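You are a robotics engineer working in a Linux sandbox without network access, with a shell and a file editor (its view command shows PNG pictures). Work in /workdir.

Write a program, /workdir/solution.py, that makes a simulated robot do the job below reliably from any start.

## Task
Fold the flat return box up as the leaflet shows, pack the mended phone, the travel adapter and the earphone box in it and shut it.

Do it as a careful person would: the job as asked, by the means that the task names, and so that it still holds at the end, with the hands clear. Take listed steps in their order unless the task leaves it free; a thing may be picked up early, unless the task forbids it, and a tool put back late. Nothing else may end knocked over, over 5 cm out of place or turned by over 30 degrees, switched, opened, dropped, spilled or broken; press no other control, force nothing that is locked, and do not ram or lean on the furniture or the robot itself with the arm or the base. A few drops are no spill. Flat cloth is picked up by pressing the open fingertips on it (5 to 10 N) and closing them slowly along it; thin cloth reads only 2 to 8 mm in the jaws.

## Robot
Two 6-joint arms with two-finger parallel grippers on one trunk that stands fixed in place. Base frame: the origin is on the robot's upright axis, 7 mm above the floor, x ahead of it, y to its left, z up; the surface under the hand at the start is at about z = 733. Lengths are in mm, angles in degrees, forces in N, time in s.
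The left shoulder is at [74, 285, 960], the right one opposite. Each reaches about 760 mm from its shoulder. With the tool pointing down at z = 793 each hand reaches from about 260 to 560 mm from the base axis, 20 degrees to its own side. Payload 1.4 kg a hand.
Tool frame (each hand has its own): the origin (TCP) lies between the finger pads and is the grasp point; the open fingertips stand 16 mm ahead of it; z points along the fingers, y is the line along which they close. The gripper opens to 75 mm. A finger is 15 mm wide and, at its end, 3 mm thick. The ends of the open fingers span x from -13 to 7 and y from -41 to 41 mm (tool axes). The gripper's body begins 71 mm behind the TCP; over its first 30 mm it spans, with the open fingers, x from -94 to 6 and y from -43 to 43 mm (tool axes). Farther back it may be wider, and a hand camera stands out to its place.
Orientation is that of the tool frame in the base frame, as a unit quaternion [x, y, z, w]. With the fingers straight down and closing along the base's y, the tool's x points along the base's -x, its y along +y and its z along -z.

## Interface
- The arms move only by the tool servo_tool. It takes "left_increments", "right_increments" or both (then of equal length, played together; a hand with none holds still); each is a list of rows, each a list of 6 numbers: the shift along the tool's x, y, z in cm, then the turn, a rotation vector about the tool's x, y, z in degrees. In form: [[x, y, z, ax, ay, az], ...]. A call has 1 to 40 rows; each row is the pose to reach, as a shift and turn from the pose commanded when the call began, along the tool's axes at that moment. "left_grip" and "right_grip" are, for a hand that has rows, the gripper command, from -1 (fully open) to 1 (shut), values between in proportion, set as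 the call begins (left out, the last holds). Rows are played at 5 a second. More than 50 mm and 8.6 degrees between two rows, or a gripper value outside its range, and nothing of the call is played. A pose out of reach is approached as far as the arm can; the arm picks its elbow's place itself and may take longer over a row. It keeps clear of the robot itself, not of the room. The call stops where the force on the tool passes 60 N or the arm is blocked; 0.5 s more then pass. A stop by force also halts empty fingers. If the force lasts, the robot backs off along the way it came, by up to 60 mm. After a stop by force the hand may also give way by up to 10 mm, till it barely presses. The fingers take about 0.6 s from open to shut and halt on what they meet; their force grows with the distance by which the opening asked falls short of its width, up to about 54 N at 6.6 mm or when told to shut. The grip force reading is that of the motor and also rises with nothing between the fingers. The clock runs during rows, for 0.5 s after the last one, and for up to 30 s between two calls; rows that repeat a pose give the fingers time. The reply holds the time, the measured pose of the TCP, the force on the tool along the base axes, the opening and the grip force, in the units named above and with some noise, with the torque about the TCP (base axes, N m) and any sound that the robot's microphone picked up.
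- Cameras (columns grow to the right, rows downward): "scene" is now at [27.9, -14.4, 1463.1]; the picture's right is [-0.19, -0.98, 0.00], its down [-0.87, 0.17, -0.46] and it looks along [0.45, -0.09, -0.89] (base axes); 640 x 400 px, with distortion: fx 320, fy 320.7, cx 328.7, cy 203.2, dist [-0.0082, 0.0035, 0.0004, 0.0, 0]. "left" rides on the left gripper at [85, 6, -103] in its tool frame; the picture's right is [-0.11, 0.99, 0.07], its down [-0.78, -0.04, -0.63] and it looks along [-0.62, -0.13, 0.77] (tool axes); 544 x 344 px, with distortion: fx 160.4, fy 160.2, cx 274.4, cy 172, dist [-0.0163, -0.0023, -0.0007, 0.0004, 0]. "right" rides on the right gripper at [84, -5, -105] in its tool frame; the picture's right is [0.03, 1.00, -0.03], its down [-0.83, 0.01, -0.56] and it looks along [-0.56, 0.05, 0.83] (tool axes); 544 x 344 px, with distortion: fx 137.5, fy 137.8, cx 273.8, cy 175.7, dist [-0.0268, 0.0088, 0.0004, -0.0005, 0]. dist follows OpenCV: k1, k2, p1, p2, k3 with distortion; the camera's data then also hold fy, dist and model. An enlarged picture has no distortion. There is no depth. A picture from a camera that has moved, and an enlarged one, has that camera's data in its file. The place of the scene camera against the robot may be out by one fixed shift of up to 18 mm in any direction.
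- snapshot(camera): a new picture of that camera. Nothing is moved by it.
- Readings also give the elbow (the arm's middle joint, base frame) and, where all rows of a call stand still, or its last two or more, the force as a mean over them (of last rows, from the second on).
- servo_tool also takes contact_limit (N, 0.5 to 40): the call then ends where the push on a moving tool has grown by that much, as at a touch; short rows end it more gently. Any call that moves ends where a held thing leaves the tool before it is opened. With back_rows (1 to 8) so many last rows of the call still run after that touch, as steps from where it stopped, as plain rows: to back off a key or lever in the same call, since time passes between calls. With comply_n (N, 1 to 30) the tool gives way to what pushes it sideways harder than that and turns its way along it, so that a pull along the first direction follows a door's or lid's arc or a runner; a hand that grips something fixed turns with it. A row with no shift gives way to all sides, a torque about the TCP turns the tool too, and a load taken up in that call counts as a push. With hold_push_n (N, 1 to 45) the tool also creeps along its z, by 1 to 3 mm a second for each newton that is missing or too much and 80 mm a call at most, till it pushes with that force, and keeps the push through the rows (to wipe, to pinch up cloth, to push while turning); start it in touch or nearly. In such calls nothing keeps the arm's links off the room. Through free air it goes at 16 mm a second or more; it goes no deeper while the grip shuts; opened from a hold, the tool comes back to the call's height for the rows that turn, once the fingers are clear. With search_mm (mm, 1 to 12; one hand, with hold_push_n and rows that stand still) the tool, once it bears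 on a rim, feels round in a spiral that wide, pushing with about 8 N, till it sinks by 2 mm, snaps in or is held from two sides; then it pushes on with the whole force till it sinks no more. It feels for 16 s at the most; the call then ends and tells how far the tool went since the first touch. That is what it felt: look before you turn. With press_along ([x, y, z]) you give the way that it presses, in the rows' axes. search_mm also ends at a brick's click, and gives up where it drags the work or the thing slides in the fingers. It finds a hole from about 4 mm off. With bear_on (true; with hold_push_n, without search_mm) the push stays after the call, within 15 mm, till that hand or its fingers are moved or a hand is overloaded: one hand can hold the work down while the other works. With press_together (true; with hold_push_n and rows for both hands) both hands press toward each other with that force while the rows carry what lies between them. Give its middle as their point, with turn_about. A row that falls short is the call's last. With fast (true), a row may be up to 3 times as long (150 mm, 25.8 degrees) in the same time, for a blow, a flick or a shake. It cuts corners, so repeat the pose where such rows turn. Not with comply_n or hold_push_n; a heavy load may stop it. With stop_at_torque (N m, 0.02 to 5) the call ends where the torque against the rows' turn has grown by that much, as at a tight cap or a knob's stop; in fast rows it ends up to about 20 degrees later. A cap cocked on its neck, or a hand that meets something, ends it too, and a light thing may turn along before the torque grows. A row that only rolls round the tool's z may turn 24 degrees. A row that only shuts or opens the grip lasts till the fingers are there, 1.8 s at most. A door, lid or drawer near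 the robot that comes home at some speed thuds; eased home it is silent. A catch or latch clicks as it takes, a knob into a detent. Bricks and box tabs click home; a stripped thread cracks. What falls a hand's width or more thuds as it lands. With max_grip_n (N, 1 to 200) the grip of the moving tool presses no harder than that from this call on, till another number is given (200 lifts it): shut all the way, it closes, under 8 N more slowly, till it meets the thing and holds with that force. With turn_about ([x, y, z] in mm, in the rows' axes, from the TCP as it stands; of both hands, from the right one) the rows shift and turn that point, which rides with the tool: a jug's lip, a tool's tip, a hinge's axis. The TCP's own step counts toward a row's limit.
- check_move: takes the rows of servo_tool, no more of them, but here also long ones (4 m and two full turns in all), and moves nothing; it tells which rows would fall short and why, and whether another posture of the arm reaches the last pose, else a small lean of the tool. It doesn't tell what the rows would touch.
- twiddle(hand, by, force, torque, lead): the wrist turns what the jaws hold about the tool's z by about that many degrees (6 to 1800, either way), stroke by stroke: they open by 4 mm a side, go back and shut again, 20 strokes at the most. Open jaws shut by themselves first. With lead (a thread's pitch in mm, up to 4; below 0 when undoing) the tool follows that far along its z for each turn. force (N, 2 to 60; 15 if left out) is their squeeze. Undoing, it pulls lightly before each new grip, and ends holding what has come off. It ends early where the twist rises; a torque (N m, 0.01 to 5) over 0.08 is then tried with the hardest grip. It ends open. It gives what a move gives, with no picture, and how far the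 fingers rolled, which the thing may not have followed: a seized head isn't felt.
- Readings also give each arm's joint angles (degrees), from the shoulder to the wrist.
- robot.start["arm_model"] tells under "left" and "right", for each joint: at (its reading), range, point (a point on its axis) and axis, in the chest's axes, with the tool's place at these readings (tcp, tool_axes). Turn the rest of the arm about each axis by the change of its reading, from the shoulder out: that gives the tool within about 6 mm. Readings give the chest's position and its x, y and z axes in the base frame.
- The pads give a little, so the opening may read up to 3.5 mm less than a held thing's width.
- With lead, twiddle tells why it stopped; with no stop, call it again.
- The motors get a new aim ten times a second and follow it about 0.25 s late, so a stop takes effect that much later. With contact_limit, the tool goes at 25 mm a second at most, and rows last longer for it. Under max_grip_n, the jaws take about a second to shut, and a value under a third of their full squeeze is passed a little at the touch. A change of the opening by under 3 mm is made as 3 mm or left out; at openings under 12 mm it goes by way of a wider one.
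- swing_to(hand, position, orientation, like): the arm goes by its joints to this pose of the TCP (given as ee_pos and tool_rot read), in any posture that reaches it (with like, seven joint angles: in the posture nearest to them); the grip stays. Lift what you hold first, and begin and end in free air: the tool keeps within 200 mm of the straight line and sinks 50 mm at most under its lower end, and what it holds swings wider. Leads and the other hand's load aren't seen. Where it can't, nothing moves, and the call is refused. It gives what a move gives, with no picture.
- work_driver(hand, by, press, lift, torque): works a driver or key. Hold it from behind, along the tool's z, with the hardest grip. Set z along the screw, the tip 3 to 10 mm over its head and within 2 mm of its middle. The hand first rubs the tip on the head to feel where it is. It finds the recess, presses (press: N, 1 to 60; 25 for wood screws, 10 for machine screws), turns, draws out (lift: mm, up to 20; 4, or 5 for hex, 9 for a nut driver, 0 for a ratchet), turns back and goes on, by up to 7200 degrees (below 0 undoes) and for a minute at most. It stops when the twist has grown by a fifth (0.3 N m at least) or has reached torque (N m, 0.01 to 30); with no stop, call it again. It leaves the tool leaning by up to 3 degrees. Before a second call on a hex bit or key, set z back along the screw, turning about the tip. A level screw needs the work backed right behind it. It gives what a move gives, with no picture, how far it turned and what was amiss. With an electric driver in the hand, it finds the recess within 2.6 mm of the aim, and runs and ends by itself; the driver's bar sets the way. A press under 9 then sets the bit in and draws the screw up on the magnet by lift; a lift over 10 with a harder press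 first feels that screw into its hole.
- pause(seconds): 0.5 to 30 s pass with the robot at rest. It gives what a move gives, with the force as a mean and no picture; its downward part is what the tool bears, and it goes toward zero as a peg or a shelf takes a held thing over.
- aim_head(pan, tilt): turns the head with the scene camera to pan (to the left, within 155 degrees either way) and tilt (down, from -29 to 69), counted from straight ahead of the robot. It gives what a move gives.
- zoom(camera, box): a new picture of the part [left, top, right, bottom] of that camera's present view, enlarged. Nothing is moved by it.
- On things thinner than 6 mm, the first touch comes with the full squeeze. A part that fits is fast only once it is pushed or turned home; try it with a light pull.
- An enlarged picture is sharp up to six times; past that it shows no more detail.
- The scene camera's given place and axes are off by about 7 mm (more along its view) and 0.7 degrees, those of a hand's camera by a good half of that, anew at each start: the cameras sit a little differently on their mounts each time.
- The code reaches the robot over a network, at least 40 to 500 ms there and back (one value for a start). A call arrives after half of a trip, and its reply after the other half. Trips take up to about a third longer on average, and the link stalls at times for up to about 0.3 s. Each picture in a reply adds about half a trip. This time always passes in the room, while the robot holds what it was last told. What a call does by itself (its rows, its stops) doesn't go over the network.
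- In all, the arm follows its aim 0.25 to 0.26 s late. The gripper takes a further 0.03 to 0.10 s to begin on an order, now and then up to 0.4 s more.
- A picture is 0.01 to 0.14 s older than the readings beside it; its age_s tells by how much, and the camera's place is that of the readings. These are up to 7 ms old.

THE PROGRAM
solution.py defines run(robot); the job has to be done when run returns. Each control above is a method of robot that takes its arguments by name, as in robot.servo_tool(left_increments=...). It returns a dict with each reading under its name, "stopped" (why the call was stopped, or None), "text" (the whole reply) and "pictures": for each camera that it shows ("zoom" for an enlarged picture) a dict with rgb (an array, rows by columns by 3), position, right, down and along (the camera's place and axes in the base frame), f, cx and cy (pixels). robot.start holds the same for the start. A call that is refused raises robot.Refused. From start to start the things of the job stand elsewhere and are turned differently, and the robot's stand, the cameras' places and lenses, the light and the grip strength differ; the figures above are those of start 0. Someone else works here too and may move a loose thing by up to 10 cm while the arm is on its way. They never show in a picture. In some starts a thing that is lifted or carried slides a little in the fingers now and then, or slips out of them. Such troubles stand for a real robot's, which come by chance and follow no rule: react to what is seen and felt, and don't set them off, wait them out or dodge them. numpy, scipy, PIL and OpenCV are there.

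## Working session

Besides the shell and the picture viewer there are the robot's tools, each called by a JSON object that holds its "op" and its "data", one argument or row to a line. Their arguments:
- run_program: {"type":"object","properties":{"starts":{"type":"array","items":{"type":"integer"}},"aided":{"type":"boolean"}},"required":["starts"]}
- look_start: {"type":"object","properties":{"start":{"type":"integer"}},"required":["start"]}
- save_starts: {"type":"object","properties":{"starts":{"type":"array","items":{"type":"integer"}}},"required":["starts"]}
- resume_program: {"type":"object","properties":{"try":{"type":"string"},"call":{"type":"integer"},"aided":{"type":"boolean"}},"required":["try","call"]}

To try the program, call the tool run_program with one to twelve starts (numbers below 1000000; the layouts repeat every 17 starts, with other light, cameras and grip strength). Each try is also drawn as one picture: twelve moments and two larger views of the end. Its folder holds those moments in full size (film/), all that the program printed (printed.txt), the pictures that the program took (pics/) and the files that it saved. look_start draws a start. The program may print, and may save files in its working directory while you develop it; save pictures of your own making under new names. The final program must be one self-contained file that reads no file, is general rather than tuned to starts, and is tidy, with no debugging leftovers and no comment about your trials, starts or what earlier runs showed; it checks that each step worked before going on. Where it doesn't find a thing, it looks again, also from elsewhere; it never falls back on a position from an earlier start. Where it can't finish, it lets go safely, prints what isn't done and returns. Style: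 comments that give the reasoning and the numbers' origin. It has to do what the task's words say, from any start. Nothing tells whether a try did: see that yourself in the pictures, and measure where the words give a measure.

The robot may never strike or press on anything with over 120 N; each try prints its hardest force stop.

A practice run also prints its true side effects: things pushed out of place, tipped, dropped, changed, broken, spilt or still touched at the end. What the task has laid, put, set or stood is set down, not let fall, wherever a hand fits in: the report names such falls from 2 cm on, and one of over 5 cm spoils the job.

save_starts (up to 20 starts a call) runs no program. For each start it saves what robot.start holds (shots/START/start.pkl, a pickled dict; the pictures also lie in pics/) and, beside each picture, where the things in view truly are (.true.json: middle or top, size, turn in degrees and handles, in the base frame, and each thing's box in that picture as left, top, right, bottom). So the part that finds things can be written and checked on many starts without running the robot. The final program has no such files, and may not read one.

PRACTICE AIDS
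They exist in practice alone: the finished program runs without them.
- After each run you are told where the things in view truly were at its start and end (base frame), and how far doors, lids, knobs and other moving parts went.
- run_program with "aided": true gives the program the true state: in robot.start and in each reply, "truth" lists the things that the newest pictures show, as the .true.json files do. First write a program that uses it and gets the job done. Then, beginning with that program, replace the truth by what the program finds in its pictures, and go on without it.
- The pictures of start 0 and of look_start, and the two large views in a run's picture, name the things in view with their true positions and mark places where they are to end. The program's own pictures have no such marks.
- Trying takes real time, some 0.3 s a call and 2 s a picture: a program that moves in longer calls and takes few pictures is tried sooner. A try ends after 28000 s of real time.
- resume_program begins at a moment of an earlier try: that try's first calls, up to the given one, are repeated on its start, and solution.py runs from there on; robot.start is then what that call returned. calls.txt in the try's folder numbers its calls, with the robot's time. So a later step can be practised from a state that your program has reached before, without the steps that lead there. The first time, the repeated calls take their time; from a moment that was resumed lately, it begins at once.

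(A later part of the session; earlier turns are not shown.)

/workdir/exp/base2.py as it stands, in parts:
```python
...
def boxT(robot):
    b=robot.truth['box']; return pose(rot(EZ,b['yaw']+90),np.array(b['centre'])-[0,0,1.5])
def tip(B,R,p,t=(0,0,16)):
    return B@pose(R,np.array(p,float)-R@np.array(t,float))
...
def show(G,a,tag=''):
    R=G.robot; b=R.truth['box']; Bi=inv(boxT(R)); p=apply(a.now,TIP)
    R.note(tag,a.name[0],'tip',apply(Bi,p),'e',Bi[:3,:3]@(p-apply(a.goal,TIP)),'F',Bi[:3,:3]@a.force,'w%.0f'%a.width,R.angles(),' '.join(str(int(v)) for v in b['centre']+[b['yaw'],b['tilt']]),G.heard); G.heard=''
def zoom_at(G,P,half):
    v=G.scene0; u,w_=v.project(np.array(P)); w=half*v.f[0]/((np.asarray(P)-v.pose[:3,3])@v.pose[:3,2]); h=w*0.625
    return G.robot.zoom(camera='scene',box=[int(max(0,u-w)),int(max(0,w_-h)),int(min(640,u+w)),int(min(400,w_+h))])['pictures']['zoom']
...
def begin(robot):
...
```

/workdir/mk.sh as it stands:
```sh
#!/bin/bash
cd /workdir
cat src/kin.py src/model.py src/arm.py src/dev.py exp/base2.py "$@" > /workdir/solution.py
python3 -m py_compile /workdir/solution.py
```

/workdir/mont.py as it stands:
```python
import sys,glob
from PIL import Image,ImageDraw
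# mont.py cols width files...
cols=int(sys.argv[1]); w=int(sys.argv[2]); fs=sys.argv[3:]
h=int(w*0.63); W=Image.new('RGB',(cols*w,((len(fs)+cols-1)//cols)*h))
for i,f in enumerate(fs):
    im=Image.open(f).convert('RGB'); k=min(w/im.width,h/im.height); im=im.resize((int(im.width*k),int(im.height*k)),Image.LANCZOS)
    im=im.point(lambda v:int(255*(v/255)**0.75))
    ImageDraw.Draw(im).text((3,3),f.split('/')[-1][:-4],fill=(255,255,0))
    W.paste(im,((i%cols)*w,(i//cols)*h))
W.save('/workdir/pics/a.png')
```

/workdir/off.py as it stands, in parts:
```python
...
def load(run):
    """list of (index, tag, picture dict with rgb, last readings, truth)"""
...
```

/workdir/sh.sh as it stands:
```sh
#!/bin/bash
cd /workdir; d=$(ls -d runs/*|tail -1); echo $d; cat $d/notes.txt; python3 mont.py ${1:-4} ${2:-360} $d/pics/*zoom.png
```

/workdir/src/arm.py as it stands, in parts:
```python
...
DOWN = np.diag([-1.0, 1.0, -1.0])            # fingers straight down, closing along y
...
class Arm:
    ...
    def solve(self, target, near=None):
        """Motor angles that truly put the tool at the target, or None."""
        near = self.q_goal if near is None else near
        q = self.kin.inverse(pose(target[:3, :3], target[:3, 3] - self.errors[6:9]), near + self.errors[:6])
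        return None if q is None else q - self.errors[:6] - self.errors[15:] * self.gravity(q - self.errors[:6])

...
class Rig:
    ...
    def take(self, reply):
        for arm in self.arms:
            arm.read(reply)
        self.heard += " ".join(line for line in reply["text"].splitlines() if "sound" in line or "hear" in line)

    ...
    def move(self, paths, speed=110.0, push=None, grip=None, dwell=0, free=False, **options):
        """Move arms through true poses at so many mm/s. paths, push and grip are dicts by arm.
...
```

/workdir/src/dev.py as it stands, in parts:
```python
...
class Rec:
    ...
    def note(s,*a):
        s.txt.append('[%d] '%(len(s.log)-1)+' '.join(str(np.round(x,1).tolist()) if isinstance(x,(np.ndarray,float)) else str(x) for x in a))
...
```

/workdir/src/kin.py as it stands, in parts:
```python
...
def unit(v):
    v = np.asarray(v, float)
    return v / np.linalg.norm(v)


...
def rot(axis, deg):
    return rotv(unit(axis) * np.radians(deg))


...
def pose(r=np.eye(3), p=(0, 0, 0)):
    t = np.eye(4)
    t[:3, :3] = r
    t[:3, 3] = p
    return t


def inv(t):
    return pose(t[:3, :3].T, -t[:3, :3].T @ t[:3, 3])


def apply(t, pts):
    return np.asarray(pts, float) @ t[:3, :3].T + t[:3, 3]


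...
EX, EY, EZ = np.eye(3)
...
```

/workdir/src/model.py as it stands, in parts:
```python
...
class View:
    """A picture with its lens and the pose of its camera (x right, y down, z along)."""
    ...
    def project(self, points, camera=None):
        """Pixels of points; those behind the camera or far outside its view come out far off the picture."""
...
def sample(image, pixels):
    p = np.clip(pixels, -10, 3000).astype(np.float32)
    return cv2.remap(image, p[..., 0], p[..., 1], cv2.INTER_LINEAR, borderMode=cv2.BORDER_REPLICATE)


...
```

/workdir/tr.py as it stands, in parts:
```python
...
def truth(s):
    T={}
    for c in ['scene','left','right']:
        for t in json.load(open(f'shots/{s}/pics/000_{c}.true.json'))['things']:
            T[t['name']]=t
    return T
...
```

```bash
cd /workdir && cat src/arm.py src/dev.py exp/base2.py exp/e4.py
```

```text
# ---------------------------------------------------------------- arms
DOWN = np.diag([-1.0, 1.0, -1.0])            # fingers straight down, closing along y
TIP = np.array([0.0, 0.0, 16.0])             # the fingertips in the tool frame
OPEN = 75.0
# The joints act as springs (N m per radian): a lead of J^T F / stiffness gives the force F within a fifth.
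STIFFNESS = np.array([80, 80, 80, 10, 10, 10.0])
# Degrees by which a joint trails its aim through friction; first guess, refined from each free move.
FRICTION = np.array([0.3, 1.15, 0.9, 0.7, 0.55, 0.55])
# Expected size of the reading's errors: joint zeros (degrees), place of the arm's foot (mm), camera mount
# (mm, degrees) and sag (degrees per N m).
ERROR_SIZE = np.r_[[1, 1, 1, 4, 3, 3], [15] * 3, [3] * 3, [0.4] * 3, [0.01, 0.15, 0.15, 0.7, 1, 0.1]]
ERROR_MEAN = np.r_[np.zeros(15), [0, 0.06, 0.05, 0.5, 0.9, 0]]


class Failed(Exception):
    """A step that could not be done."""


class Arm:
    """One arm: maps true poses to the motors' readings, and keeps track of what it was told."""

    def __init__(self, name, start):
        self.name = name
        self.sign = 1 if name == "left" else -1
        self.kin = Kinematics(start["arm_model"][name], np.array(start["chest position"]))
        self.errors = ERROR_MEAN.copy()
        self.sightings = []
        self.read(start)
        self.mount = inv(self.reading) @ View(start["pictures"][name]).given
        self.commanded = self.reading
        self.q_goal = self.q.copy()
        self.slide = np.zeros(6)             # -1..1: the way each joint last moved
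        self.push = np.zeros(3)              # force that the fingertips are asked to exert
        self.trim = np.zeros(6)
        self.lag_sums = np.tile(np.diag([3.0, 6.0]), (6, 1, 1)), np.c_[3.0 * FRICTION, np.zeros(6)]

    def read(self, reply):
        self.reading = pose(Rotation.from_quat(reply[self.name + "_tool_rot"]).as_matrix(), reply[self.name + "_ee_pos"])
        q = np.array(reply[self.name + "_joint angles"], float)[REAL]
        # The angles are rounded to 0.1 degrees; the position reading is finer.
        t, j = self.kin.jacobian(q)
        j = np.radians(j[:3])
        self.q = q + j.T @ np.linalg.solve(j @ j.T + 3 * np.eye(3), self.reading[:3, 3] - t[:3, 3])
        self.force = np.array(reply[self.name + "_force"], float)
        self.width = float(reply[self.name + "_width"])

    def gravity(self, q):
        """Rough torque of the arm's own weight on each joint (N m); only its shape matters."""
        t, p, a = self.kin.chain(q)
        centres = np.array([p[0], (p[1] + p[2]) / 2, (p[2] + p[3]) / 2, p[4], p[5], apply(t, (-44, 0, -95))])
        mass = np.array([0, 1.5, 1.0, 0.45, 0.4, 0.6])
        moment = np.cumsum((centres * mass[:, None])[::-1], 0)[::-1] - p * np.cumsum(mass[::-1])[::-1, None]
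        return 0.00981 * (moment[:, 0] * a[:, 1] - moment[:, 1] * a[:, 0])

    def true_pose(self, q, errors=None, load=None):
        e = self.errors if errors is None else errors
        t = self.kin.forward(q + e[:6] + e[15:] * (self.gravity(q) if load is None else load))
        t[:3, 3] += e[6:9]
        return t

    def solve(self, target, near=None):
        """Motor angles that truly put the tool at the target, or None."""
        near = self.q_goal if near is None else near
        q = self.kin.inverse(pose(target[:3, :3], target[:3, 3] - self.errors[6:9]), near + self.errors[:6])
        return None if q is None else q - self.errors[:6] - self.errors[15:] * self.gravity(q - self.errors[:6])

    def margin(self, q):
        """Degrees to the nearest joint stop, by the reading or in truth."""
        return -90.0 if q is None else min(self.kin.margin(q), self.kin.margin(q + self.errors[:6]))

    @property
    def now(self):
        return self.true_pose(self.q)

    @property
    def goal(self):
        return self.true_pose(self.q_goal)

    def camera(self, q):
        return self.true_pose(q) @ self.mount @ twist(self.errors[9:15])

    def lag(self):
        """Per joint: degrees lost to friction, and a constant lag."""
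        return np.linalg.solve(self.lag_sums[0], self.lag_sums[1][..., None])[..., 0].T

    def friction_scale(self, q):
        """The shoulder's friction grows with its load, by about 8 percent per N m."""
        scale = np.ones(6)
        scale[1] = 1 + 0.08 * (abs(self.gravity(q)[1]) - 10)
        return scale

    def aim(self, q, push):
        """Take q as the next goal; returns the pose to command so that the arm gets there despite friction."""
        self.slide = np.clip(self.slide + (q - self.q_goal) / 0.15, -1, 1)
        self.q_goal, self.push = q, push
        t, j = self.kin.jacobian(q)
        torque = (j[:3].T @ push + j[3:].T @ np.cross(t[:3, :3] @ TIP, push)) / 1000
        friction, constant = self.lag()
        self.q_aim = q + friction * self.friction_scale(q) * self.slide + constant + self.trim \
            + np.degrees(torque / STIFFNESS)
        self.q_aim = np.clip(self.q_aim, self.kin.range[:, 0] + 0.7, self.kin.range[:, 1] - 0.7)
        return self.kin.forward(self.q_aim)

    def learn_friction(self, moved):
        """After a move through free air, what the joints still lack is their friction."""
        x = np.c_[self.slide * self.friction_scale(self.q), np.ones(6)]
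        use = moved & (np.abs(self.q - self.q_goal) < 1.2)
        self.lag_sums[0][use] += (x[:, :, None] * x[:, None, :])[use]
        self.lag_sums[1][use] += (x * (self.q_aim - self.q)[:, None])[use]

    def calibrate(self):
        """Fit the errors to all sightings (motor angles, true camera pose, its covariance)."""
        loads = [self.gravity(s[0]) for s in self.sightings]
        # The joints' play (about 0.7 mm, 0.15 degrees at the camera) adds to each picture's own uncertainty.
        play = np.diag([0.7] * 3 + [0.15] * 3) ** 2
        white = [np.linalg.inv(np.linalg.cholesky(s[2] + play)) for s in self.sightings]

        def residuals(z):
            e = ERROR_MEAN + z * ERROR_SIZE
            mount = self.mount @ twist(e[9:15])
            d = [inv(s[1]) @ self.true_pose(s[0], e, g) @ mount for s, g in zip(self.sightings, loads)]
            return np.array([w @ np.r_[t[:3, 3], np.degrees(cv2.Rodrigues(t[:3, :3])[0].ravel())] for w, t in zip(white, d)])

        z = (self.errors - ERROR_MEAN) / ERROR_SIZE
        for turn in range(5):
            r = residuals(z)
            weight = np.repeat(1 / (1 + (r ** 2).sum(1) / (1e6 if turn < 2 else 30)), 6)
            j = np.stack([(residuals(z + 0.01 * e) - r).ravel() / 0.01 for e in np.eye(len(z))], 1)
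            z = z - np.linalg.solve(j.T @ (j * weight[:, None]) + np.eye(len(z)), j.T @ (weight * r.ravel()) + z)
        self.errors = ERROR_MEAN + z * ERROR_SIZE
        return np.sqrt((residuals(z) ** 2).mean(1))


class Rig:
    """Both arms and the cameras."""

    def __init__(self, robot):
        self.robot = robot
        self.left, self.right = Arm("left", robot.start), Arm("right", robot.start)
        self.arms = (self.left, self.right)
        self.heard = ""

    def other(self, arm):
        return self.right if arm is self.left else self.left

    def take(self, reply):
        for arm in self.arms:
            arm.read(reply)
        self.heard += " ".join(line for line in reply["text"].splitlines() if "sound" in line or "hear" in line)

    def play(self, aims, grips=None, **options):
        """Send one commanded pose per row for each arm named."""
        count = max(len(rows) for rows in aims.values())
        for first in range(0, count, 40):
            call = dict(options)
            for arm, rows in aims.items():
                rows = (rows + rows[-1:] * count)[first:min(first + 40, count)]
                steps = [inv(arm.commanded) @ t for t in rows]
                call[arm.name + "_increments"] = [np.r_[t[:3, 3] / 10, np.degrees(rotvec_of(t[:3, :3]))].tolist() for t in steps]
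                if grips and arm in grips:
                    call[arm.name + "_grip"] = float(np.clip(1 - 2 * grips[arm] / OPEN, -1, 1))
                if any(d > 48 or a > 8.3 for d, a in map(gap, [arm.commanded] + rows, rows)):
                    call["fast"] = True      # friction leads that change sign can lengthen a row
                arm.commanded = rows[-1]
            reply = self.robot.servo_tool(**call)
            self.take(reply)
            if reply["stopped"] or any("out of reach" in key for key in reply):
                self.robot.note("STOP", reply["stopped"], [reply[k] for k in reply if "out of reach" in k])  # DEV
                for arm in aims:
                    arm.commanded, arm.q_goal, arm.push = arm.reading, arm.q.copy(), np.zeros(3)
                return False
        return True

    def move(self, paths, speed=110.0, push=None, grip=None, dwell=0, free=False, **options):
        """Move arms through true poses at so many mm/s. paths, push and grip are dicts by arm.

        push is one force, or one for each pose of the path; it stays until another is given.
        """
        aims, moved = {}, {}
        for arm, path in paths.items():
            path = [path] if isinstance(path, np.ndarray) else list(path)
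            forces = np.broadcast_to(np.asarray((push or {}).get(arm, arm.push), float), (len(path), 3))
            rows, a, fa, q = [], arm.goal, arm.push, arm.q_goal
            for b, fb in zip(path, forces):
                distance, angle = gap(a, b)
                n = max(1, int(np.ceil(max(distance / (speed / 5), angle / 5, np.linalg.norm(fb - fa) / 4) - 0.01)))
                for s in np.arange(1, n + 1) / n:
                    q = arm.solve(blend(a, b, s), q)
                    if arm.kin.margin(q) < 0:
                        raise Failed(f"the {arm.name} arm cannot reach a pose")
                    rows.append((q, fa + (fb - fa) * s))
                a, fa = b, fb
            aims[arm] = rows
        for arm, rows in aims.items():
            track = np.array([arm.q_goal] + [r[0] for r in rows])
            arm.trim = np.where(np.abs(track - track[0]).max(0) > 2, 0, arm.trim)
            last = track[-1] - track[max(0, len(track) - 4)]
            moved[arm] = (np.abs(last) > 1) & ((track[-1] - track[-2]) * np.sign(last) > 0.2)
            aims[arm] = [arm.aim(*r) for r in rows + rows[-1:] * dwell]
        done = self.play(aims, grip, **options)
        if done and free and dwell:
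            for arm in aims:
                arm.learn_friction(moved[arm])
        return done

    def settle(self, arm, within=1.5):
        """In free air: nudge the joints that rest off their goal."""
        for _ in range(3):
            if np.linalg.norm(apply(arm.now, TIP) - apply(arm.goal, TIP)) < within:
                return
            lack = arm.q_goal - arm.q
            off = np.abs(lack) > np.array([0.1, 0.1, 0.12, 0.25, 0.25, 0.5])
            same = off & (np.sign(lack) == arm.slide)
            arm.trim = np.where(same, np.clip(arm.trim + lack, -1, 1), np.where(off, 0, arm.trim))
            arm.slide = np.where(off, np.sign(lack), arm.slide)
            # A joint at rest holds half as much again as a sliding one: one row of extra lead breaks it loose.
            kick = 0.5 * FRICTION * arm.slide * off
            last = arm.aim(arm.q_goal, arm.push)
            self.play({arm: [arm.kin.forward(arm.q_aim + kick), last, last]})

    def hand_view(self, arm, box=None):
        """A picture of the hand's camera, placed by the calibrated arm."""
        if box is None:
            view = View(self.robot.snapshot(camera=arm.name)["pictures"][arm.name])
        else:
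            view = View(self.robot.zoom(camera=arm.name, box=box)["pictures"]["zoom"])
        q = arm.kin.inverse(view.given @ inv(arm.mount), arm.q)
        view.q = arm.q if q is None else q
        view.pose = arm.camera(view.q)
        return view

import pickle, time, traceback
class Rec:
    """dev only: records calls"""
    def __init__(s, robot):
        s.r=robot; s.start=robot.start; s.Refused=robot.Refused; s.log=[('start',{},s.strip(robot.start),None)]; s.tag=None; s.truth={}; s.upd(robot.start); s.txt=[]
    def strip(s,r):
        o={k:v for k,v in r.items() if k!='pictures'}
        o['pictures']={c:{k:v for k,v in p.items() if k!='rgb'} for c,p in r.get('pictures',{}).items()}
        return o
    def upd(s,r):
        s.seen=set()
        for t in r.get('truth') or []:
            n=t['name'].replace('flat return box ','').replace('flat return box','box'); s.truth[n]=t; s.seen.add(n)
    def __getattr__(s,n):
        f=getattr(s.r,n)
        def g(**k):
            r=f(**k); s.log.append((n,k,s.strip(r),s.tag)); s.upd(r); return r
        return g
    def note(s,*a):
        s.txt.append('[%d] '%(len(s.log)-1)+' '.join(str(np.round(x,1).tolist()) if isinstance(x,(np.ndarray,float)) else str(x) for x in a))
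    def angles(s):
        return ' '.join('%s=%.0f'%(''.join(w[0] for w in n.split()) if n!='lid' else 'lid',s.truth[n]['now']) for n in sorted(s.seen) if 'now' in s.truth[n] and abs(s.truth[n]['now'])>0.5)
    def save(s):
        pickle.dump(s.log,open('log.pkl','wb')); open('notes.txt','w').write('\n'.join(s.txt)+'\n')
def run(robot):
    global REC
    REC=Rec(robot)
    try: main(REC)
    except Exception:
        REC.txt.append(traceback.format_exc()); print(traceback.format_exc()[-600:])
    REC.save()

ALL=np.vstack(list(CUT_EDGES.values()))
def flat_edges(v,cam,rng):
    P=ALL[:,:3].copy(); N=ALL[:,3:]
    facing=((cam[:3,3]-P)*N).sum(1)>0
    P[:,2]=np.where(facing,1.9,3)
    u=v.project(P,cam); t=v.project(P+np.cross(EZ,N),cam)-u; n=np.c_[t[:,1],-t[:,0]]; n/=np.linalg.norm(n,axis=1)[:,None]+1e-9
    n*=np.sign(((v.project(P+N,cam)-u)*n).sum(1))[:,None]
    s=np.arange(-rng-3,rng+3.01,.5)
    pr=sample(v.rgb,u[:,None]+s[None,:,None]*n[:,None])
    f=pr[...,0]-pr[...,2]; g=f[:,:-4]-f[:,4:]; sg=s[2:-2]
    sc=g*np.exp(-.5*(sg/rng)**2); sc[:,:4]=0; sc[:,-4:]=0
    k=np.clip(sc.argmax(1),4,len(sg)-5); I=np.arange(len(k))
    w=np.clip(g[I[:,None],k[:,None]+np.arange(-4,5)]-.2*g[I,k][:,None],0,None)
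    d=sg[k]+(w*np.arange(-4,5)*.5).sum(1)/(w.sum(1)+1e-9)
    out=pr[I,k+2+5]; ins=pr[I,k+2-5]
    ok=v.inside(u+d[:,None]*n,4)&v.inside(u,2)&(g[I,k]>12)&(out[:,2]>ins[:,2]*1.05)
    return P[ok],(u+d[:,None]*n)[ok],n[ok]
def flat_fit(v,cam,coarse):
    if coarse:
        f=cv2.GaussianBlur(v.rgb[...,0]-v.rgb[...,2],(0,0),2.5); best=(-1e9,)
        for roll in (-6,-3,0,3,6):
            c=cam@twist(np.array([0,0,0,0,0,roll]))
            for ax in np.arange(-14,14.1,1.4):
                for ay in np.arange(-11.2,11.3,1.4):
                    cc=c@twist(np.array([0,0,0,ax,ay,0])); u=v.project(np.stack([ALL[::2,:3]-8*ALL[::2,3:],ALL[::2,:3]+8*ALL[::2,3:]]),cc)
                    x=sample(f,u); sc=((x[0]-x[1])*v.inside(u).all(0)).sum()
                    if sc>best[0]: best=(sc,cc)
        cam=best[1]
    for rng in (10,8,5,3,2,2):
        P,u,n=flat_edges(v,cam,rng)
        for it in range(3):
            res=lambda x:((v.project(P,cam@twist(x))-u)*n).sum(1)
            r=res(np.zeros(6)); J=np.stack([(res(e*.01)-r)/.01 for e in np.eye(6)],1)
            w=1/(1+(r/(rng*.25))**2); H=J.T@(J*w[:,None])
            cam=cam@twist(-np.linalg.solve(H+np.eye(6)*rng*rng*.01,J.T@(w*r)))
    return cam,np.linalg.inv(H+1e-6*np.eye(6))*.25,(len(r),round(float(np.median(abs(r))),2))
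def boxT(robot):
    b=robot.truth['box']; return pose(rot(EZ,b['yaw']+90),np.array(b['centre'])-[0,0,1.5])
def tip(B,R,p,t=(0,0,16)):
    return B@pose(R,np.array(p,float)-R@np.array(t,float))
PARK={'left':pose(DOWN,(290,330,900)),'right':pose(DOWN,(270,-380,900))}
def calib(G,B):
    B0=pose(np.eye(3),B[:3,3])
    G.move({a:PARK[a.name] for a in G.arms},grip={a:0 for a in G.arms})
    for a in G.arms:
        s=a.sign
        for k,(p,tx,ty,roll) in enumerate([((-20,20,90),0,0,0),((-30,110,70),35,0,0),((-70,60,70),10,-25,60),((20,30,70),10,10,-70),((-40,-50,70),20,-10,20),((60,100,80),-5,5,-30),((-110,20,60),0,-20,0)]):
            t=tip(B0,rot(EX,-s*tx)@rot(EY,ty)@rot(EZ,-s*roll)@DOWN,np.array(p)*[1,s,1])
            if a.margin(a.solve(t))<4: continue
            G.move({a:t},dwell=2,free=True); v=G.hand_view(a)
            cam,cov,ql=flat_fit(v,inv(B)@v.pose,k<2); a.sightings.append((v.q,B@cam,cov)); r=a.calibrate()
        G.robot.note(a.name,r,a.errors,a.lag())
        G.move({a:PARK[a.name]},dwell=2,free=True)
def show(G,a,tag=''):
    R=G.robot; b=R.truth['box']; Bi=inv(boxT(R)); p=apply(a.now,TIP)
    R.note(tag,a.name[0],'tip',apply(Bi,p),'e',Bi[:3,:3]@(p-apply(a.goal,TIP)),'F',Bi[:3,:3]@a.force,'w%.0f'%a.width,R.angles(),' '.join(str(int(v)) for v in b['centre']+[b['yaw'],b['tilt']]),G.heard); G.heard=''
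def zoom_at(G,P,half):
    v=G.scene0; u,w_=v.project(np.array(P)); w=half*v.f[0]/((np.asarray(P)-v.pose[:3,3])@v.pose[:3,2]); h=w*0.625
    return G.robot.zoom(camera='scene',box=[int(max(0,u-w)),int(max(0,w_-h)),int(min(640,u+w)),int(min(400,w_+h))])['pictures']['zoom']
import base64,zlib
def checkpoint(G,name):
    G.take(G.robot.pause(seconds=0.5))
    st={'arms':[{k:(v if k!='kin' else v.__dict__) for k,v in a.__dict__.items()} for a in G.arms],'scene0':{k:v for k,v in G.scene0.__dict__.items() if k!='rgb'},'truth':G.robot.truth}
    open('ck_%s.txt'%name,'w').write('\nSTATE=%r\n'%base64.b64encode(zlib.compress(pickle.dumps(st)))); G.robot.note('CHECKPOINT',name)
def begin(robot):
    if 'STATE' not in globals():
        G=Rig(robot); G.scene0=View(robot.start['pictures']['scene']); calib(G,boxT(robot)); robot.snapshot(camera='scene'); checkpoint(G,'cal'); return G
    st=pickle.loads(zlib.decompress(base64.b64decode(STATE)))
    def mk(c,d):
        o=c.__new__(c); o.__dict__.update(d); return o
    arms=[mk(Arm,{**d,'kin':mk(Kinematics,d['kin'])}) for d in st['arms']]
    robot.truth={**st['truth'],**robot.truth}
    return mk(Rig,dict(robot=robot,left=arms[0],right=arms[1],arms=tuple(arms),heard='',scene0=mk(View,st['scene0'])))

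def main(robot):
    G=begin(robot); B=boxT(robot); L,R=G.arms
    RR=rot(EX,35)@DOWN; ang=lambda:robot.truth['left side']['now']
    def pic(): robot.zoom(camera='left',box=[170,90,380,223])
    G.move({R:tip(B,RR,(0,-10,40)),L:tip(B,rot(EX,-20)@DOWN,(0,148,90))},dwell=1)
    G.move({R:tip(B,RR,(0,-10,1))},speed=40)
    G.move({R:R.now},push={R:(0,8,-42)},dwell=1);show(G,R)
    RL=rot(EX,-25)@DOWN; F=18
    G.move({L:tip(B,RL,(0,145,30))},push={L:(0,0,0)})
    G.move({L:tip(B,RL,(0,145,-3))},speed=40,dwell=1)
    for i in range(2):
        G.move({L:pose(np.eye(3),(0,-2,0))@L.now},push={L:(0,-4,-1.5)},dwell=2)
    G.move({L:L.now},push={L:(0,-F,-1.5)},dwell=1);show(G,L)
    p0=apply(inv(B)@L.now,TIP); c=np.array([p0[0],p0[1]-49,p0[2]])
    def P(a,r=49,t=25): return tip(B,rot(EX,-t)@DOWN,c+rot(EX,a)@(0,r,0))
    for a in range(8,73,8):
        G.move({L:[P(a-4),P(a)]},push={L:[rot(EX,b)@(0,-F,min(4,b*.25)) for b in (a-4,a)]})
        robot.note(a,ang(),rot(EX,-ang())@L.force)
        if ang()<a-20: return
    pic()
    G.move({L:P(a)},push={L:(0,0,0)});show(G,L)
    G.move({L:P(50,75)},speed=30);show(G,L,'rel'); pic()
    c[1]=91.5
    for top in (90,110,130,150,170):
        a0=ang()
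        if a0<15: return
        G.move({L:[P(a0,75,30),P(max(4,a0-25),60,45),P(max(5,a0-25),38,45)]},speed=60)
        As=np.linspace(max(5,a0-25),top,12)
        G.move({L:[P(a,38,np.clip(45-(a-50)*.5,10,45)) for a in As]},push={L:[rot(EX,a)@(0,0,4*(a>a0)) for a in As]},dwell=2);show(G,L,top); pic()
        G.move({L:[P(top-25,45,15),P(top-45,75,15)]},push={L:(0,0,0)},speed=50);a1=ang()
        G.take(robot.pause(seconds=20)); robot.note('rel',a1,ang())
```

```bash
cd /workdir && cat > exp/e5.py <<'EOF'

def main(robot):
    G=begin(robot); B=boxT(robot); L,R=G.arms
    RR=rot(EX,35)@DOWN; ang=lambda:robot.truth['left side']['now']
    def pic(): robot.zoom(camera='left',box=[170,90,380,223])
    G.move({R:tip(B,RR,(0,-10,40)),L:tip(B,rot(EX,-5)@DOWN,(0,148,90))},dwell=1)
    G.move({R:tip(B,RR,(0,-10,1))},speed=40)
    G.move({R:R.now},push={R:(0,6,-30)},dwell=1);show(G,R)
    for t,w,F in ((10,40,11),(3,0,11),(10,40,15),(3,0,15)):
        B=boxT(robot)
        RL=rot(EX,-t)@DOWN; T=(0,w/2,16)
        G.move({L:tip(B,RL,(0,146,30),T)},push={L:(0,0,0)},grip={L:w})
        G.move({L:tip(B,RL,(0,145,-3),T)},speed=40,dwell=1)
        for i in range(2):
            G.move({L:pose(np.eye(3),(0,-2,0))@L.now},push={L:(0,-5,-1.5)},dwell=2); robot.note(apply(inv(B)@L.now,T),L.force)
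        G.move({L:L.now},push={L:(0,-F,-5)},dwell=1);robot.note(apply(inv(B)@L.now,T),L.force)
        p0=apply(inv(B)@L.now,T); c=np.array([p0[0],p0[1]-49,p0[2]])
        def P(a,r=49,t=t): return tip(B,rot(EX,-t)@DOWN,c+rot(EX,a)@(0,r,0),T)
        ok=True
        for a in range(6,67,6):
            G.move({L:[P(a-3),P(a)]},push={L:[rot(EX,b)@(0,-F,min(3,b*.25-1)) for b in (a-3,a)]})
            robot.note(t,w,F,a,ang(),rot(EX,-ang())@L.force,apply(inv(B)@L.now,T))
            if ang()<a-20 or apply(inv(B)@L.now,T)[1]<c[1]+49*np.cos(np.radians(ang()))-12: ok=False; break
        if ok: break
        G.move({L:pose(np.eye(3),(0,0,30))@L.now},push={L:(0,0,0)}); robot.note('after',ang())
        if ang()>12: break
    else: return
    if ok:
        pic()
        G.move({L:P(a)},push={L:(0,0,0)});show(G,L)
    G.move({L:P(50,75)},speed=30);show(G,L,'rel'); pic()
    c[1]=91.5; T=(0,0,16)
    def P(a,r=49,t=t): return tip(B,rot(EX,-t)@DOWN,c+rot(EX,a)@(0,r,0),T)
    for top in (90,110,130,150,170):
        a0=ang()
        if a0<12: return
        G.move({L:[P(a0,75,30),P(max(4,a0-25),60,45),P(max(5,a0-25),38,45)]},speed=60,grip={L:0})
        As=np.linspace(max(5,a0-25),top,12)
        G.move({L:[P(a,38,np.clip(45-(a-50)*.5,10,45)) for a in As]},push={L:[rot(EX,a)@(0,0,4*(a>a0)) for a in As]},dwell=2);show(G,L,top); pic()
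        G.move({L:[P(top-25,45,15),P(top-45,75,15)]},push={L:(0,0,0)},speed=50);a1=ang()
        G.take(robot.pause(seconds=20)); robot.note('rel',a1,ang())
EOF
./mk.sh exp/e5.py runs/009_start4/ck_cal.txt
```

```text
(no output)
```

{"op": "resume_program", "data": {
  "try": "009_start4",
  "call": 31,
  "aided": true
}}

```text
start 4: the program ran to its end; ended at 298 s after 71 calls; force stops 0; side effects: pb box is still touched; picture: runs/012_start4/film.png
truly, at the start (base frame, mm): flat return box middle [418.0, -38.0, 739.0], turned -88.0 degrees; mended phone middle [517.0, 209.0, 746.0], turned -16.0 degrees; flat return box inside top [419.0, -38.0, 741.0], turned -88.0 degrees; travel adapter middle [469.0, -274.0, 749.0], turned 77.0 degrees; earphone box middle [380.0, -263.0, 748.0], turned -22.0 degrees; flat return box left front ear middle [316.0, 74.0, 739.0], turned to -0.0 degrees (shut 90.0, open 0.0); flat return box inner wall middle [266.0, -43.0, 739.0], turned to -0.0 degrees (shut 90.0, open 0.0); flat return box right front ear middle [324.0, -157.0, 739.0], turned to -0.0 degrees (shut 90.0, open 0.0); flat return box wall top middle [294.0, -42.0, 739.0], turned to -0.0 degrees (shut 90.0, open 0.0); flat return box front wall middle [322.0, -41.0, 739.0], turned to -0.0 degrees (shut 90.0, open 0.0); flat return box right side middle [422.0, -154.0, 739.0], turned to 0.0 degrees (shut 90.0, open 0.0); flat return box left side middle [414.0, 78.0, 739.0], turned to 0.0 degrees (shut 90.0, open 0.0); flat return box right back ear middle [518.0, -151.0, 739.0], turned to 0.0 degrees (shut 90.0, open 0.0); blue charging lead middle [332.0, 285.0, 740.0]; narrow blue plug middle [436.0, 229.0, 742.0], turned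 -76.0 degrees; flat return box left back ear middle [509.0, 81.0, 739.0], turned to 0.0 degrees (shut 90.0, open 0.0)
truly, at the end (base frame, mm): flat return box middle [418.0, -36.0, 739.0], turned -88.0 degrees; mended phone middle [517.0, 209.0, 746.0], turned -16.0 degrees; flat return box inside top [420.0, -35.0, 741.0], turned -88.0 degrees; travel adapter middle [469.0, -274.0, 749.0], turned 77.0 degrees; earphone box middle [380.0, -263.0, 748.0], turned -22.0 degrees; flat return box left side middle [414.0, 65.0, 762.0], turned to 67.4 degrees (shut 90.0, open 0.0); flat return box front wall middle [322.0, -39.0, 739.0], turned to -0.0 degrees (shut 90.0, open 0.0); flat return box right side middle [423.0, -152.0, 739.0], turned to 0.0 degrees (shut 90.0, open 0.0); flat return box back wall middle [514.0, -32.0, 739.0], turned to 0.0 degrees (shut 90.0, open 0.0); flat return box left front ear middle [317.0, 61.0, 762.0], turned to 0.0 degrees (shut 90.0, open 0.0); flat return box wall top middle [294.0, -40.0, 739.0], turned to -0.0 degrees (shut 90.0, open 0.0); flat return box left back ear middle [510.0, 69.0, 762.0], turned to 0.0 degrees (shut 90.0, open 0.0); flat return box right front ear middle [325.0, -155.0, 739.0], turned to -0.0 degrees (shut 90.0, open 0.0); flat return box right back ear middle [518.0, -148.0, 739.0], turned to 0.0 degrees (shut 90.0, open 0.0); flat return box inner wall middle [266.0, -42.0, 739.0], turned to -0.0 degrees (shut 90.0, open 0.0); flat return box lid middle [605.0, -28.0, 739.0], turned to -0.0 degrees (shut 90.0, open 0.0)
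truly, parts that move: flat return box left front ear turns from 90 (shut) to 0 (open) degrees: -0 at the start, -0 to -0 on the way, 0 at the end; flat return box inner wall turns from 90 (shut) to 0 (open) degrees: -0 at the start, -0 to -0 on the way, -0 at the end; flat return box right front ear turns from 90 (shut) to 0 (open) degrees: -0 at the start, -0 to -0 on the way, -0 at the end; flat return box wall top turns from 90 (shut) to 0 (open) degrees: -0 at the start, -0 to -0 on the way, -0 at the end; flat return box front wall turns from 90 (shut) to 0 (open) degrees: -0 at the start, -0 to -0 on the way, -0 at the end; flat return box right side turns from 90 (shut) to 0 (open) degrees: 0 at the start, 0 to 0 on the way, 0 at the end; flat return box left side turns from 90 (shut) to 0 (open) degrees: 0 at the start, 0 to 121.7 on the way, 67.4 at the end; flat return box right back ear turns from 90 (shut) to 0 (open) degrees: 0 at the start, 0 to 0 on the way, 0 at the end
```

```bash
cd /workdir && ./sh.sh
```

```text
runs/012_start4
[3]  r tip [-4.5, -11.3, -1.7] e [-1.3, -1.2, -4.8] F [0.3, -4.5, 23.9] w0  418 -37 739 -88 0 
[6] [-1.8, 145.7, -3.0] [0.4, 6.1, 5.2]
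[7] [-1.7, 145.3, -2.9] [-0.3, 5.3, 4.7]
[8] [-2.4, 143.9, -2.6] [0.6, 9.2, 7.2]
[9] 10 40 11 6 0.4 [1.8, 10.1, -2.3] [-2.0, 137.4, -1.6]
[10] 10 40 11 12 8.0 [0.6, 9.3, -2.8] [-1.4, 136.3, 5.2]
[11] 10 40 11 18 10.8 [-1.0, 10.0, -4.1] [-1.4, 135.9, 7.3]
[12] 10 40 11 24 14.1 [-0.3, 9.6, -5.1] [-1.2, 135.4, 10.2]
[13] 10 40 11 30 14.9 [-0.8, 9.8, -4.4] [-1.4, 135.1, 10.9]
[14] 10 40 11 36 15.9 [0.1, 9.0, -5.2] [-1.4, 134.9, 11.6]
[15] after 2.8
[18] [-2.3, 142.1, -3.7] [-1.6, 6.4, 3.8]
[19] [-2.4, 141.6, -3.5] [-3.2, 7.0, 1.6]
[20] [-3.2, 139.9, -3.3] [-2.7, 11.5, 6.8]
[21] 3 0 11 6 7.0 [0.9, 10.8, -0.8] [-3.3, 139.4, 0.6]
[22] 3 0 11 12 10.9 [-0.7, 11.5, -3.3] [-3.0, 138.6, 3.9]
[23] 3 0 11 18 15.5 [0.0, 9.8, -3.6] [-2.8, 137.4, 7.8]
[24] 3 0 11 24 15.7 [0.2, 10.3, -4.7] [-2.8, 137.3, 8.0]
[25] 3 0 11 30 19.5 [-0.5, 10.6, -6.0] [-2.6, 136.7, 10.9]
[26] 3 0 11 36 20.2 [0.6, 10.0, -4.3] [-2.6, 136.4, 11.6]
[27] 3 0 11 42 26.6 [0.9, 11.0, -5.9] [-2.3, 134.3, 16.5]
[28] 3 0 11 48 29.0 [-0.1, 10.4, -5.2] [-2.4, 133.4, 18.4]
[29] 3 0 11 54 32.4 [-1.2, 10.3, -5.8] [-2.4, 132.4, 20.9]
[30] after 11.9
[33] [-2.6, 136.7, -2.9] [-1.8, 5.0, 2.3]
[34] [-2.5, 136.1, -3.0] [-2.4, 8.4, 2.7]
[35] [-3.8, 133.1, -2.3] [-4.3, 15.5, 6.2]
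[36] 10 40 15 6 25.2 [0.9, 14.7, -3.2] [-3.9, 129.5, 8.8]
[37] 10 40 15 12 37.0 [-1.2, 14.5, -5.3] [-3.2, 124.4, 17.6]
[38] 10 40 15 18 109.4 [-1.6, -3.1, -3.1] [-1.7, 78.0, 36.0]
[39] 10 40 15 24 118.9 [-1.5, -2.9, -3.9] [-0.3, 69.8, 37.6]
[40] 10 40 15 30 118.9 [-1.4, -3.3, -3.9] [-0.1, 69.9, 37.4]
[41] 10 40 15 36 119.1 [-2.0, -2.5, -2.9] [-0.1, 69.8, 37.5]
[42] 10 40 15 42 121.7 [-3.7, -1.6, -3.9] [1.7, 65.3, 40.9]
[43] 10 40 15 48 67.4 [-1.2, 0.6, -1.2] [7.2, 50.6, 46.4]
[44] after 67.4
[45] rel l tip [-4.4, 112.1, 58.9] e [-0.5, -0.5, 0.3] F [0.4, -0.9, 0.3] w40 ls=67 418 -37 739 -88 0 
[48] 90 l tip [-0.9, 70.1, 46.2] e [3.0, -21.4, 10.5] F [-2.7, 1.2, 0.2] w0 ls=67 418 -37 739 -88 0 
[51] rel 58.8 58.8
[53] 110 l tip [-1.5, 57.9, 37.3] e [2.3, -20.6, 3.9] F [-1.9, 1.0, -0.1] w0 ls=67 418 -37 739 -88 0 
[56] rel 67.4 67.4
[58] 130 l tip [-0.9, 49.9, 23.3] e [3.0, -16.2, -3.5] F [-2.5, 2.2, 0.2] w0 ls=67 418 -36 739 -88 0 
[61] rel 67.4 67.4
[63] 150 l tip [-0.0, 48.1, 9.4] e [3.9, -9.6, -7.3] F [-1.5, 1.1, 0.5] w0 ls=67 418 -36 739 -88 0 
[66] rel 67.4 67.4
[68] 170 l tip [-1.4, 49.8, -1.1] e [2.5, -3.3, -5.4] F [-2.2, 2.3, 3.1] w0 ls=67 418 -36 739 -88 0 
[71] rel 67.4 67.4
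```

View /workdir/runs/012_start4/film.png

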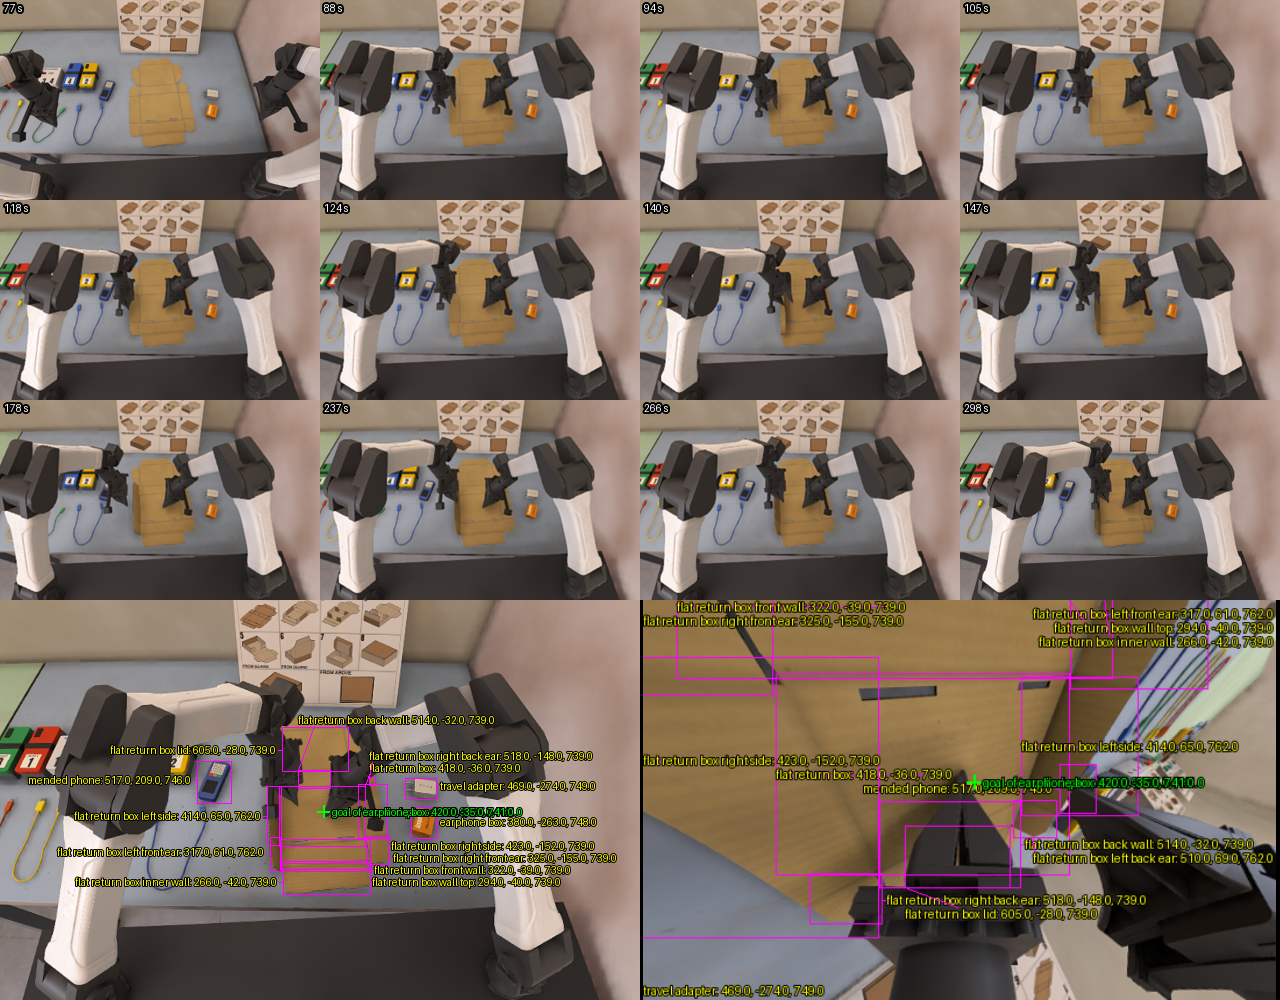

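```bash
cd /workdir && ls runs/012_start4/film | head -20; python3 -c "
import pickle,numpy as np
s=pickle.load(open('shots/4/start.pkl','rb'))
m=s['arm_model']['left']
for k,v in m.items(): print(k,v)
from PIL import Image
import glob
print(Image.open(sorted(glob.glob('runs/012_start4/film/*'))[0]).size)
"; cat off.py mont.py
```

```text
00_77s.png
01_88s.png
02_94s.png
03_105s.png
04_118s.png
05_124s.png
06_140s.png
07_147s.png
08_178s.png
09_237s.png
10_266s.png
11_298s.png
at [42.74, 13.79, 0.0, 86.32, 80.67, 90.64, 42.06]
range [[-148.0, 173.0], [-88.0, 118.0], [0.0, 0.0], [2.0, 175.0], [-88.0, 88.0], [2.0, 178.0], [-118.0, 118.0]]
point [[60.0, 300.0, -40.9], [74.7, 286.4, 0.0], [74.7, 286.4, 0.0], [120.9, 243.7, 256.4], [305.8, 72.9, 272.4], [334.1, 46.8, 197.9], [305.0, 74.2, 163.1]]
axis [[0.0, 0.0, -1.0], [0.6787, 0.7345, 0.0], [0.0, 0.0, 0.0], [0.6787, 0.7345, 0.0], [0.6787, 0.7345, 0.0], [0.7344, -0.6786, -0.0137], [0.0024, -0.0175, 0.9998]]
slides [False, False, False, False, False, False, False]
tcp [260.6, 77.0, 32.3]
tool_axes [[-0.9999, 0.0119, 0.0027], [0.0119, 0.9998, 0.0175], [-0.0024, 0.0175, -0.9998]]
(640, 400)
import sys,pickle,glob,json,os
from PIL import Image
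for f in os.environ.get('SRC','src/kin.py src/model.py').split(): exec(open('/workdir/'+f).read())
np.set_printoptions(precision=2,suppress=True,linewidth=200)
def meas(r,h): return pose(Rotation.from_quat(r[h+'_tool_rot']).as_matrix(), r[h+'_ee_pos'])
def load(run):
    """list of (index, tag, picture dict with rgb, last readings, truth)"""
    L=pickle.load(open(run+'/log.pkl','rb')); out=[]
    files=[f for f in sorted(glob.glob(run+'/pics/*.png'),key=lambda f:int(os.path.basename(f).split('_')[0])) if not os.path.basename(f).startswith('000')]
    last=L[0][2]; k=0
    for i,(n,kw,r,tag) in enumerate(L):
        if 'left_ee_pos' in r: last=r
        if i==0: continue
        for c,p in r['pictures'].items():
            if k>=len(files): break
            p=dict(p); p['rgb']=np.array(Image.open(files[k]).convert('RGB')); p['file']=files[k]; p['camera']=kw.get('camera'); k+=1
            out.append((i,tag,p,last,{t['name']:t for t in r.get('truth') or []}))
    return L,out
def boxT(T):
    b=T['flat return box']; return pose(rot(EZ,b['yaw']+90),np.array(b['centre'])-[0,0,1.5])
import sys,glob
from PIL import Image,ImageDraw
# mont.py cols width files...
cols=int(sys.argv[1]); w=int(sys.argv[2]); fs=sys.argv[3:]
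h=int(w*0.63); W=Image.new('RGB',(cols*w,((len(fs)+cols-1)//cols)*h))
for i,f in enumerate(fs):
    im=Image.open(f).convert('RGB'); k=min(w/im.width,h/im.height); im=im.resize((int(im.width*k),int(im.height*k)),Image.LANCZOS)
    im=im.point(lambda v:int(255*(v/255)**0.75))
    ImageDraw.Draw(im).text((3,3),f.split('/')[-1][:-4],fill=(255,255,0))
    W.paste(im,((i%cols)*w,(i//cols)*h))
W.save('/workdir/pics/a.png')
```

```bash
cd /workdir && cat > exp/e6.py <<'EOF'

def main(robot):
    G=begin(robot); L,R=G.arms
    P=np.array([470,-70,900.]); d=unit(P-[60,-70,0]-G.scene0.pose[:3,3])
    z=unit([0.5,-0.85,0]); z=unit(z-d*(z@d))
    out=[]
    for name,x,w in (('front',-d,0),('front',-d,75),('side',np.cross(d,z),0)):
        Rm=np.c_[x,np.cross(z,x),z]; t=pose(Rm,P)
        q=L.solve(t); robot.note(q)
        G.move({L:[pose(DOWN,(400,100,920)),t] if not out else t},grip={L:w},dwell=3)
        p=zoom_at(G,P-z*80,230); v=View(p)
        g=np.mgrid[-140:140:.5,30:-250:-.5]
        pts=np.stack([g[0]*0-3,g[0],g[1]],-1) if name=='front' else np.stack([g[0],g[0]*0,g[1]],-1)
        if name=='front': pts[...,0]=np.interp(g[1],[-70,0],[-30,0])
        im=sample(v.rgb,v.project(apply(L.now,pts))).transpose(1,0,2); im=(255*(im/255)**.55).astype(np.uint8).copy()
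        for a in range(-140,141,20):
            cv2.line(im,(2*a+280,0),(2*a+280,559),(255,255,0) if a==0 else (0,200,0),1) if a%40==0 else None; cv2.putText(im,str(a),(2*a+270,555),0,.33,(255,0,0))
        for b in range(20,-250,-20):
            cv2.line(im,(0,60-2*b),(559,60-2*b),(255,255,0) if b==0 else (0,200,0),1) if b%40==0 else None; cv2.putText(im,str(b),(0,60-2*b),0,.33,(255,0,0))
        out.append(im)
    cv2.imwrite('hand.png',np.hstack(out)[...,::-1])
EOF
./mk.sh exp/e6.py runs/009_start4/ck_cal.txt
```

```text
(no output)
```

{"op": "resume_program", "data": {
  "try": "009_start4",
  "call": 31,
  "aided": true
}}

```text
start 4: the program ran to its end; ended at 78 s after 0 calls; force stops 0; side effects: none; picture: runs/013_start4/film.png
truly, at the start (base frame, mm): flat return box middle [418.0, -38.0, 739.0], turned -88.0 degrees; mended phone middle [517.0, 209.0, 746.0], turned -16.0 degrees; flat return box inside top [419.0, -38.0, 741.0], turned -88.0 degrees; travel adapter middle [469.0, -274.0, 749.0], turned 77.0 degrees; earphone box middle [380.0, -263.0, 748.0], turned -22.0 degrees; flat return box left front ear middle [316.0, 74.0, 739.0], turned to -0.0 degrees (shut 90.0, open 0.0); flat return box inner wall middle [266.0, -43.0, 739.0], turned to -0.0 degrees (shut 90.0, open 0.0); flat return box right front ear middle [324.0, -157.0, 739.0], turned to -0.0 degrees (shut 90.0, open 0.0); flat return box wall top middle [294.0, -42.0, 739.0], turned to -0.0 degrees (shut 90.0, open 0.0); flat return box front wall middle [322.0, -41.0, 739.0], turned to -0.0 degrees (shut 90.0, open 0.0); flat return box right side middle [422.0, -154.0, 739.0], turned to 0.0 degrees (shut 90.0, open 0.0); flat return box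 left side middle [414.0, 78.0, 739.0], turned to 0.0 degrees (shut 90.0, open 0.0); flat return box right back ear middle [518.0, -151.0, 739.0], turned to 0.0 degrees (shut 90.0, open 0.0); blue charging lead middle [332.0, 285.0, 740.0]; narrow blue plug middle [436.0, 229.0, 742.0], turned -76.0 degrees; flat return box left back ear middle [509.0, 81.0, 739.0], turned to 0.0 degrees (shut 90.0, open 0.0)
truly, at the end (base frame, mm): flat return box middle [418.0, -38.0, 739.0], turned -88.0 degrees; mended phone middle [517.0, 209.0, 746.0], turned -16.0 degrees; flat return box inside top [419.0, -38.0, 741.0], turned -88.0 degrees; travel adapter middle [469.0, -274.0, 749.0], turned 77.0 degrees; earphone box middle [380.0, -263.0, 748.0], turned -22.0 degrees; blue charging lead middle [332.0, 285.0, 740.0]; wide blue plug middle [431.0, 330.0, 742.0], turned -89.0 degrees; green charging lead middle [351.0, 464.0, 740.0]; narrow green plug middle [422.0, 405.0, 742.0], turned -118.0 degrees; narrow blue plug middle [436.0, 229.0, 742.0], turned -76.0 degrees; flat return box right front ear middle [324.0, -157.0, 739.0], turned to -0.0 degrees (shut 90.0, open 0.0); wide green plug middle [474.0, 462.0, 742.0], turned -85.0 degrees; flat return box left front ear middle [316.0, 74.0, 739.0], turned to -0.0 degrees (shut 90.0, open 0.0); flat return box right side middle [422.0, -154.0, 739.0], turned to 0.0 degrees (shut 90.0, open 0.0); flat return box left side middle [414.0, 78.0, 739.0], turned to 0.0 degrees (shut 90.0, open 0.0); flat return box left back ear middle [509.0, 81.0, 739.0], turned to 0.0 degrees (shut 90.0, open 0.0)
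truly, parts that move: flat return box left front ear turns from 90 (shut) to 0 (open) degrees: -0 at the start, -0 to -0 on the way, -0 at the end; flat return box inner wall turns from 90 (shut) to 0 (open) degrees: -0 at the start, -0 to -0 on the way, -0 at the end; flat return box right front ear turns from 90 (shut) to 0 (open) degrees: -0 at the start, -0 to -0 on the way, -0 at the end; flat return box wall top turns from 90 (shut) to 0 (open) degrees: -0 at the start, -0 to -0 on the way, -0 at the end; flat return box front wall turns from 90 (shut) to 0 (open) degrees: -0 at the start, -0 to -0 on the way, -0 at the end; flat return box right side turns from 90 (shut) to 0 (open) degrees: 0 at the start, 0 to 0 on the way, 0 at the end; flat return box left side turns from 90 (shut) to 0 (open) degrees: 0 at the start, 0 to 0 on the way, 0 at the end; flat return box right back ear turns from 90 (shut) to 0 (open) degrees: 0 at the start, 0 to 0 on the way, 0 at the end
Traceback (most recent call last):
  File "solution.py", line 484, in run
    try: main(REC)
         ~~~~^^^^^
  File "solution.py", line 571, in main
    G.move({L:[pose(DOWN,(400,100,920)),t] if not out else t},grip={L:w},dwell=3)
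    ~~~~~~^^^^^^^^^^^^^^^^^^^^^^^^^^^^^^^^^^^^^^^^^^^^^^^^^^^^^^^^^^^^^^^^^^^^^^^
  File "solution.py", line 415, in move
    raise Failed(f"the {arm.name} arm cannot reach a pose")
<run_path>.Failed: the left arm cannot reach a pose
```

View /workdir/runs/013_start4/hand.png

```text
The path /workdir/runs/013_start4/hand.png does not exist. Please provide a valid path.
```

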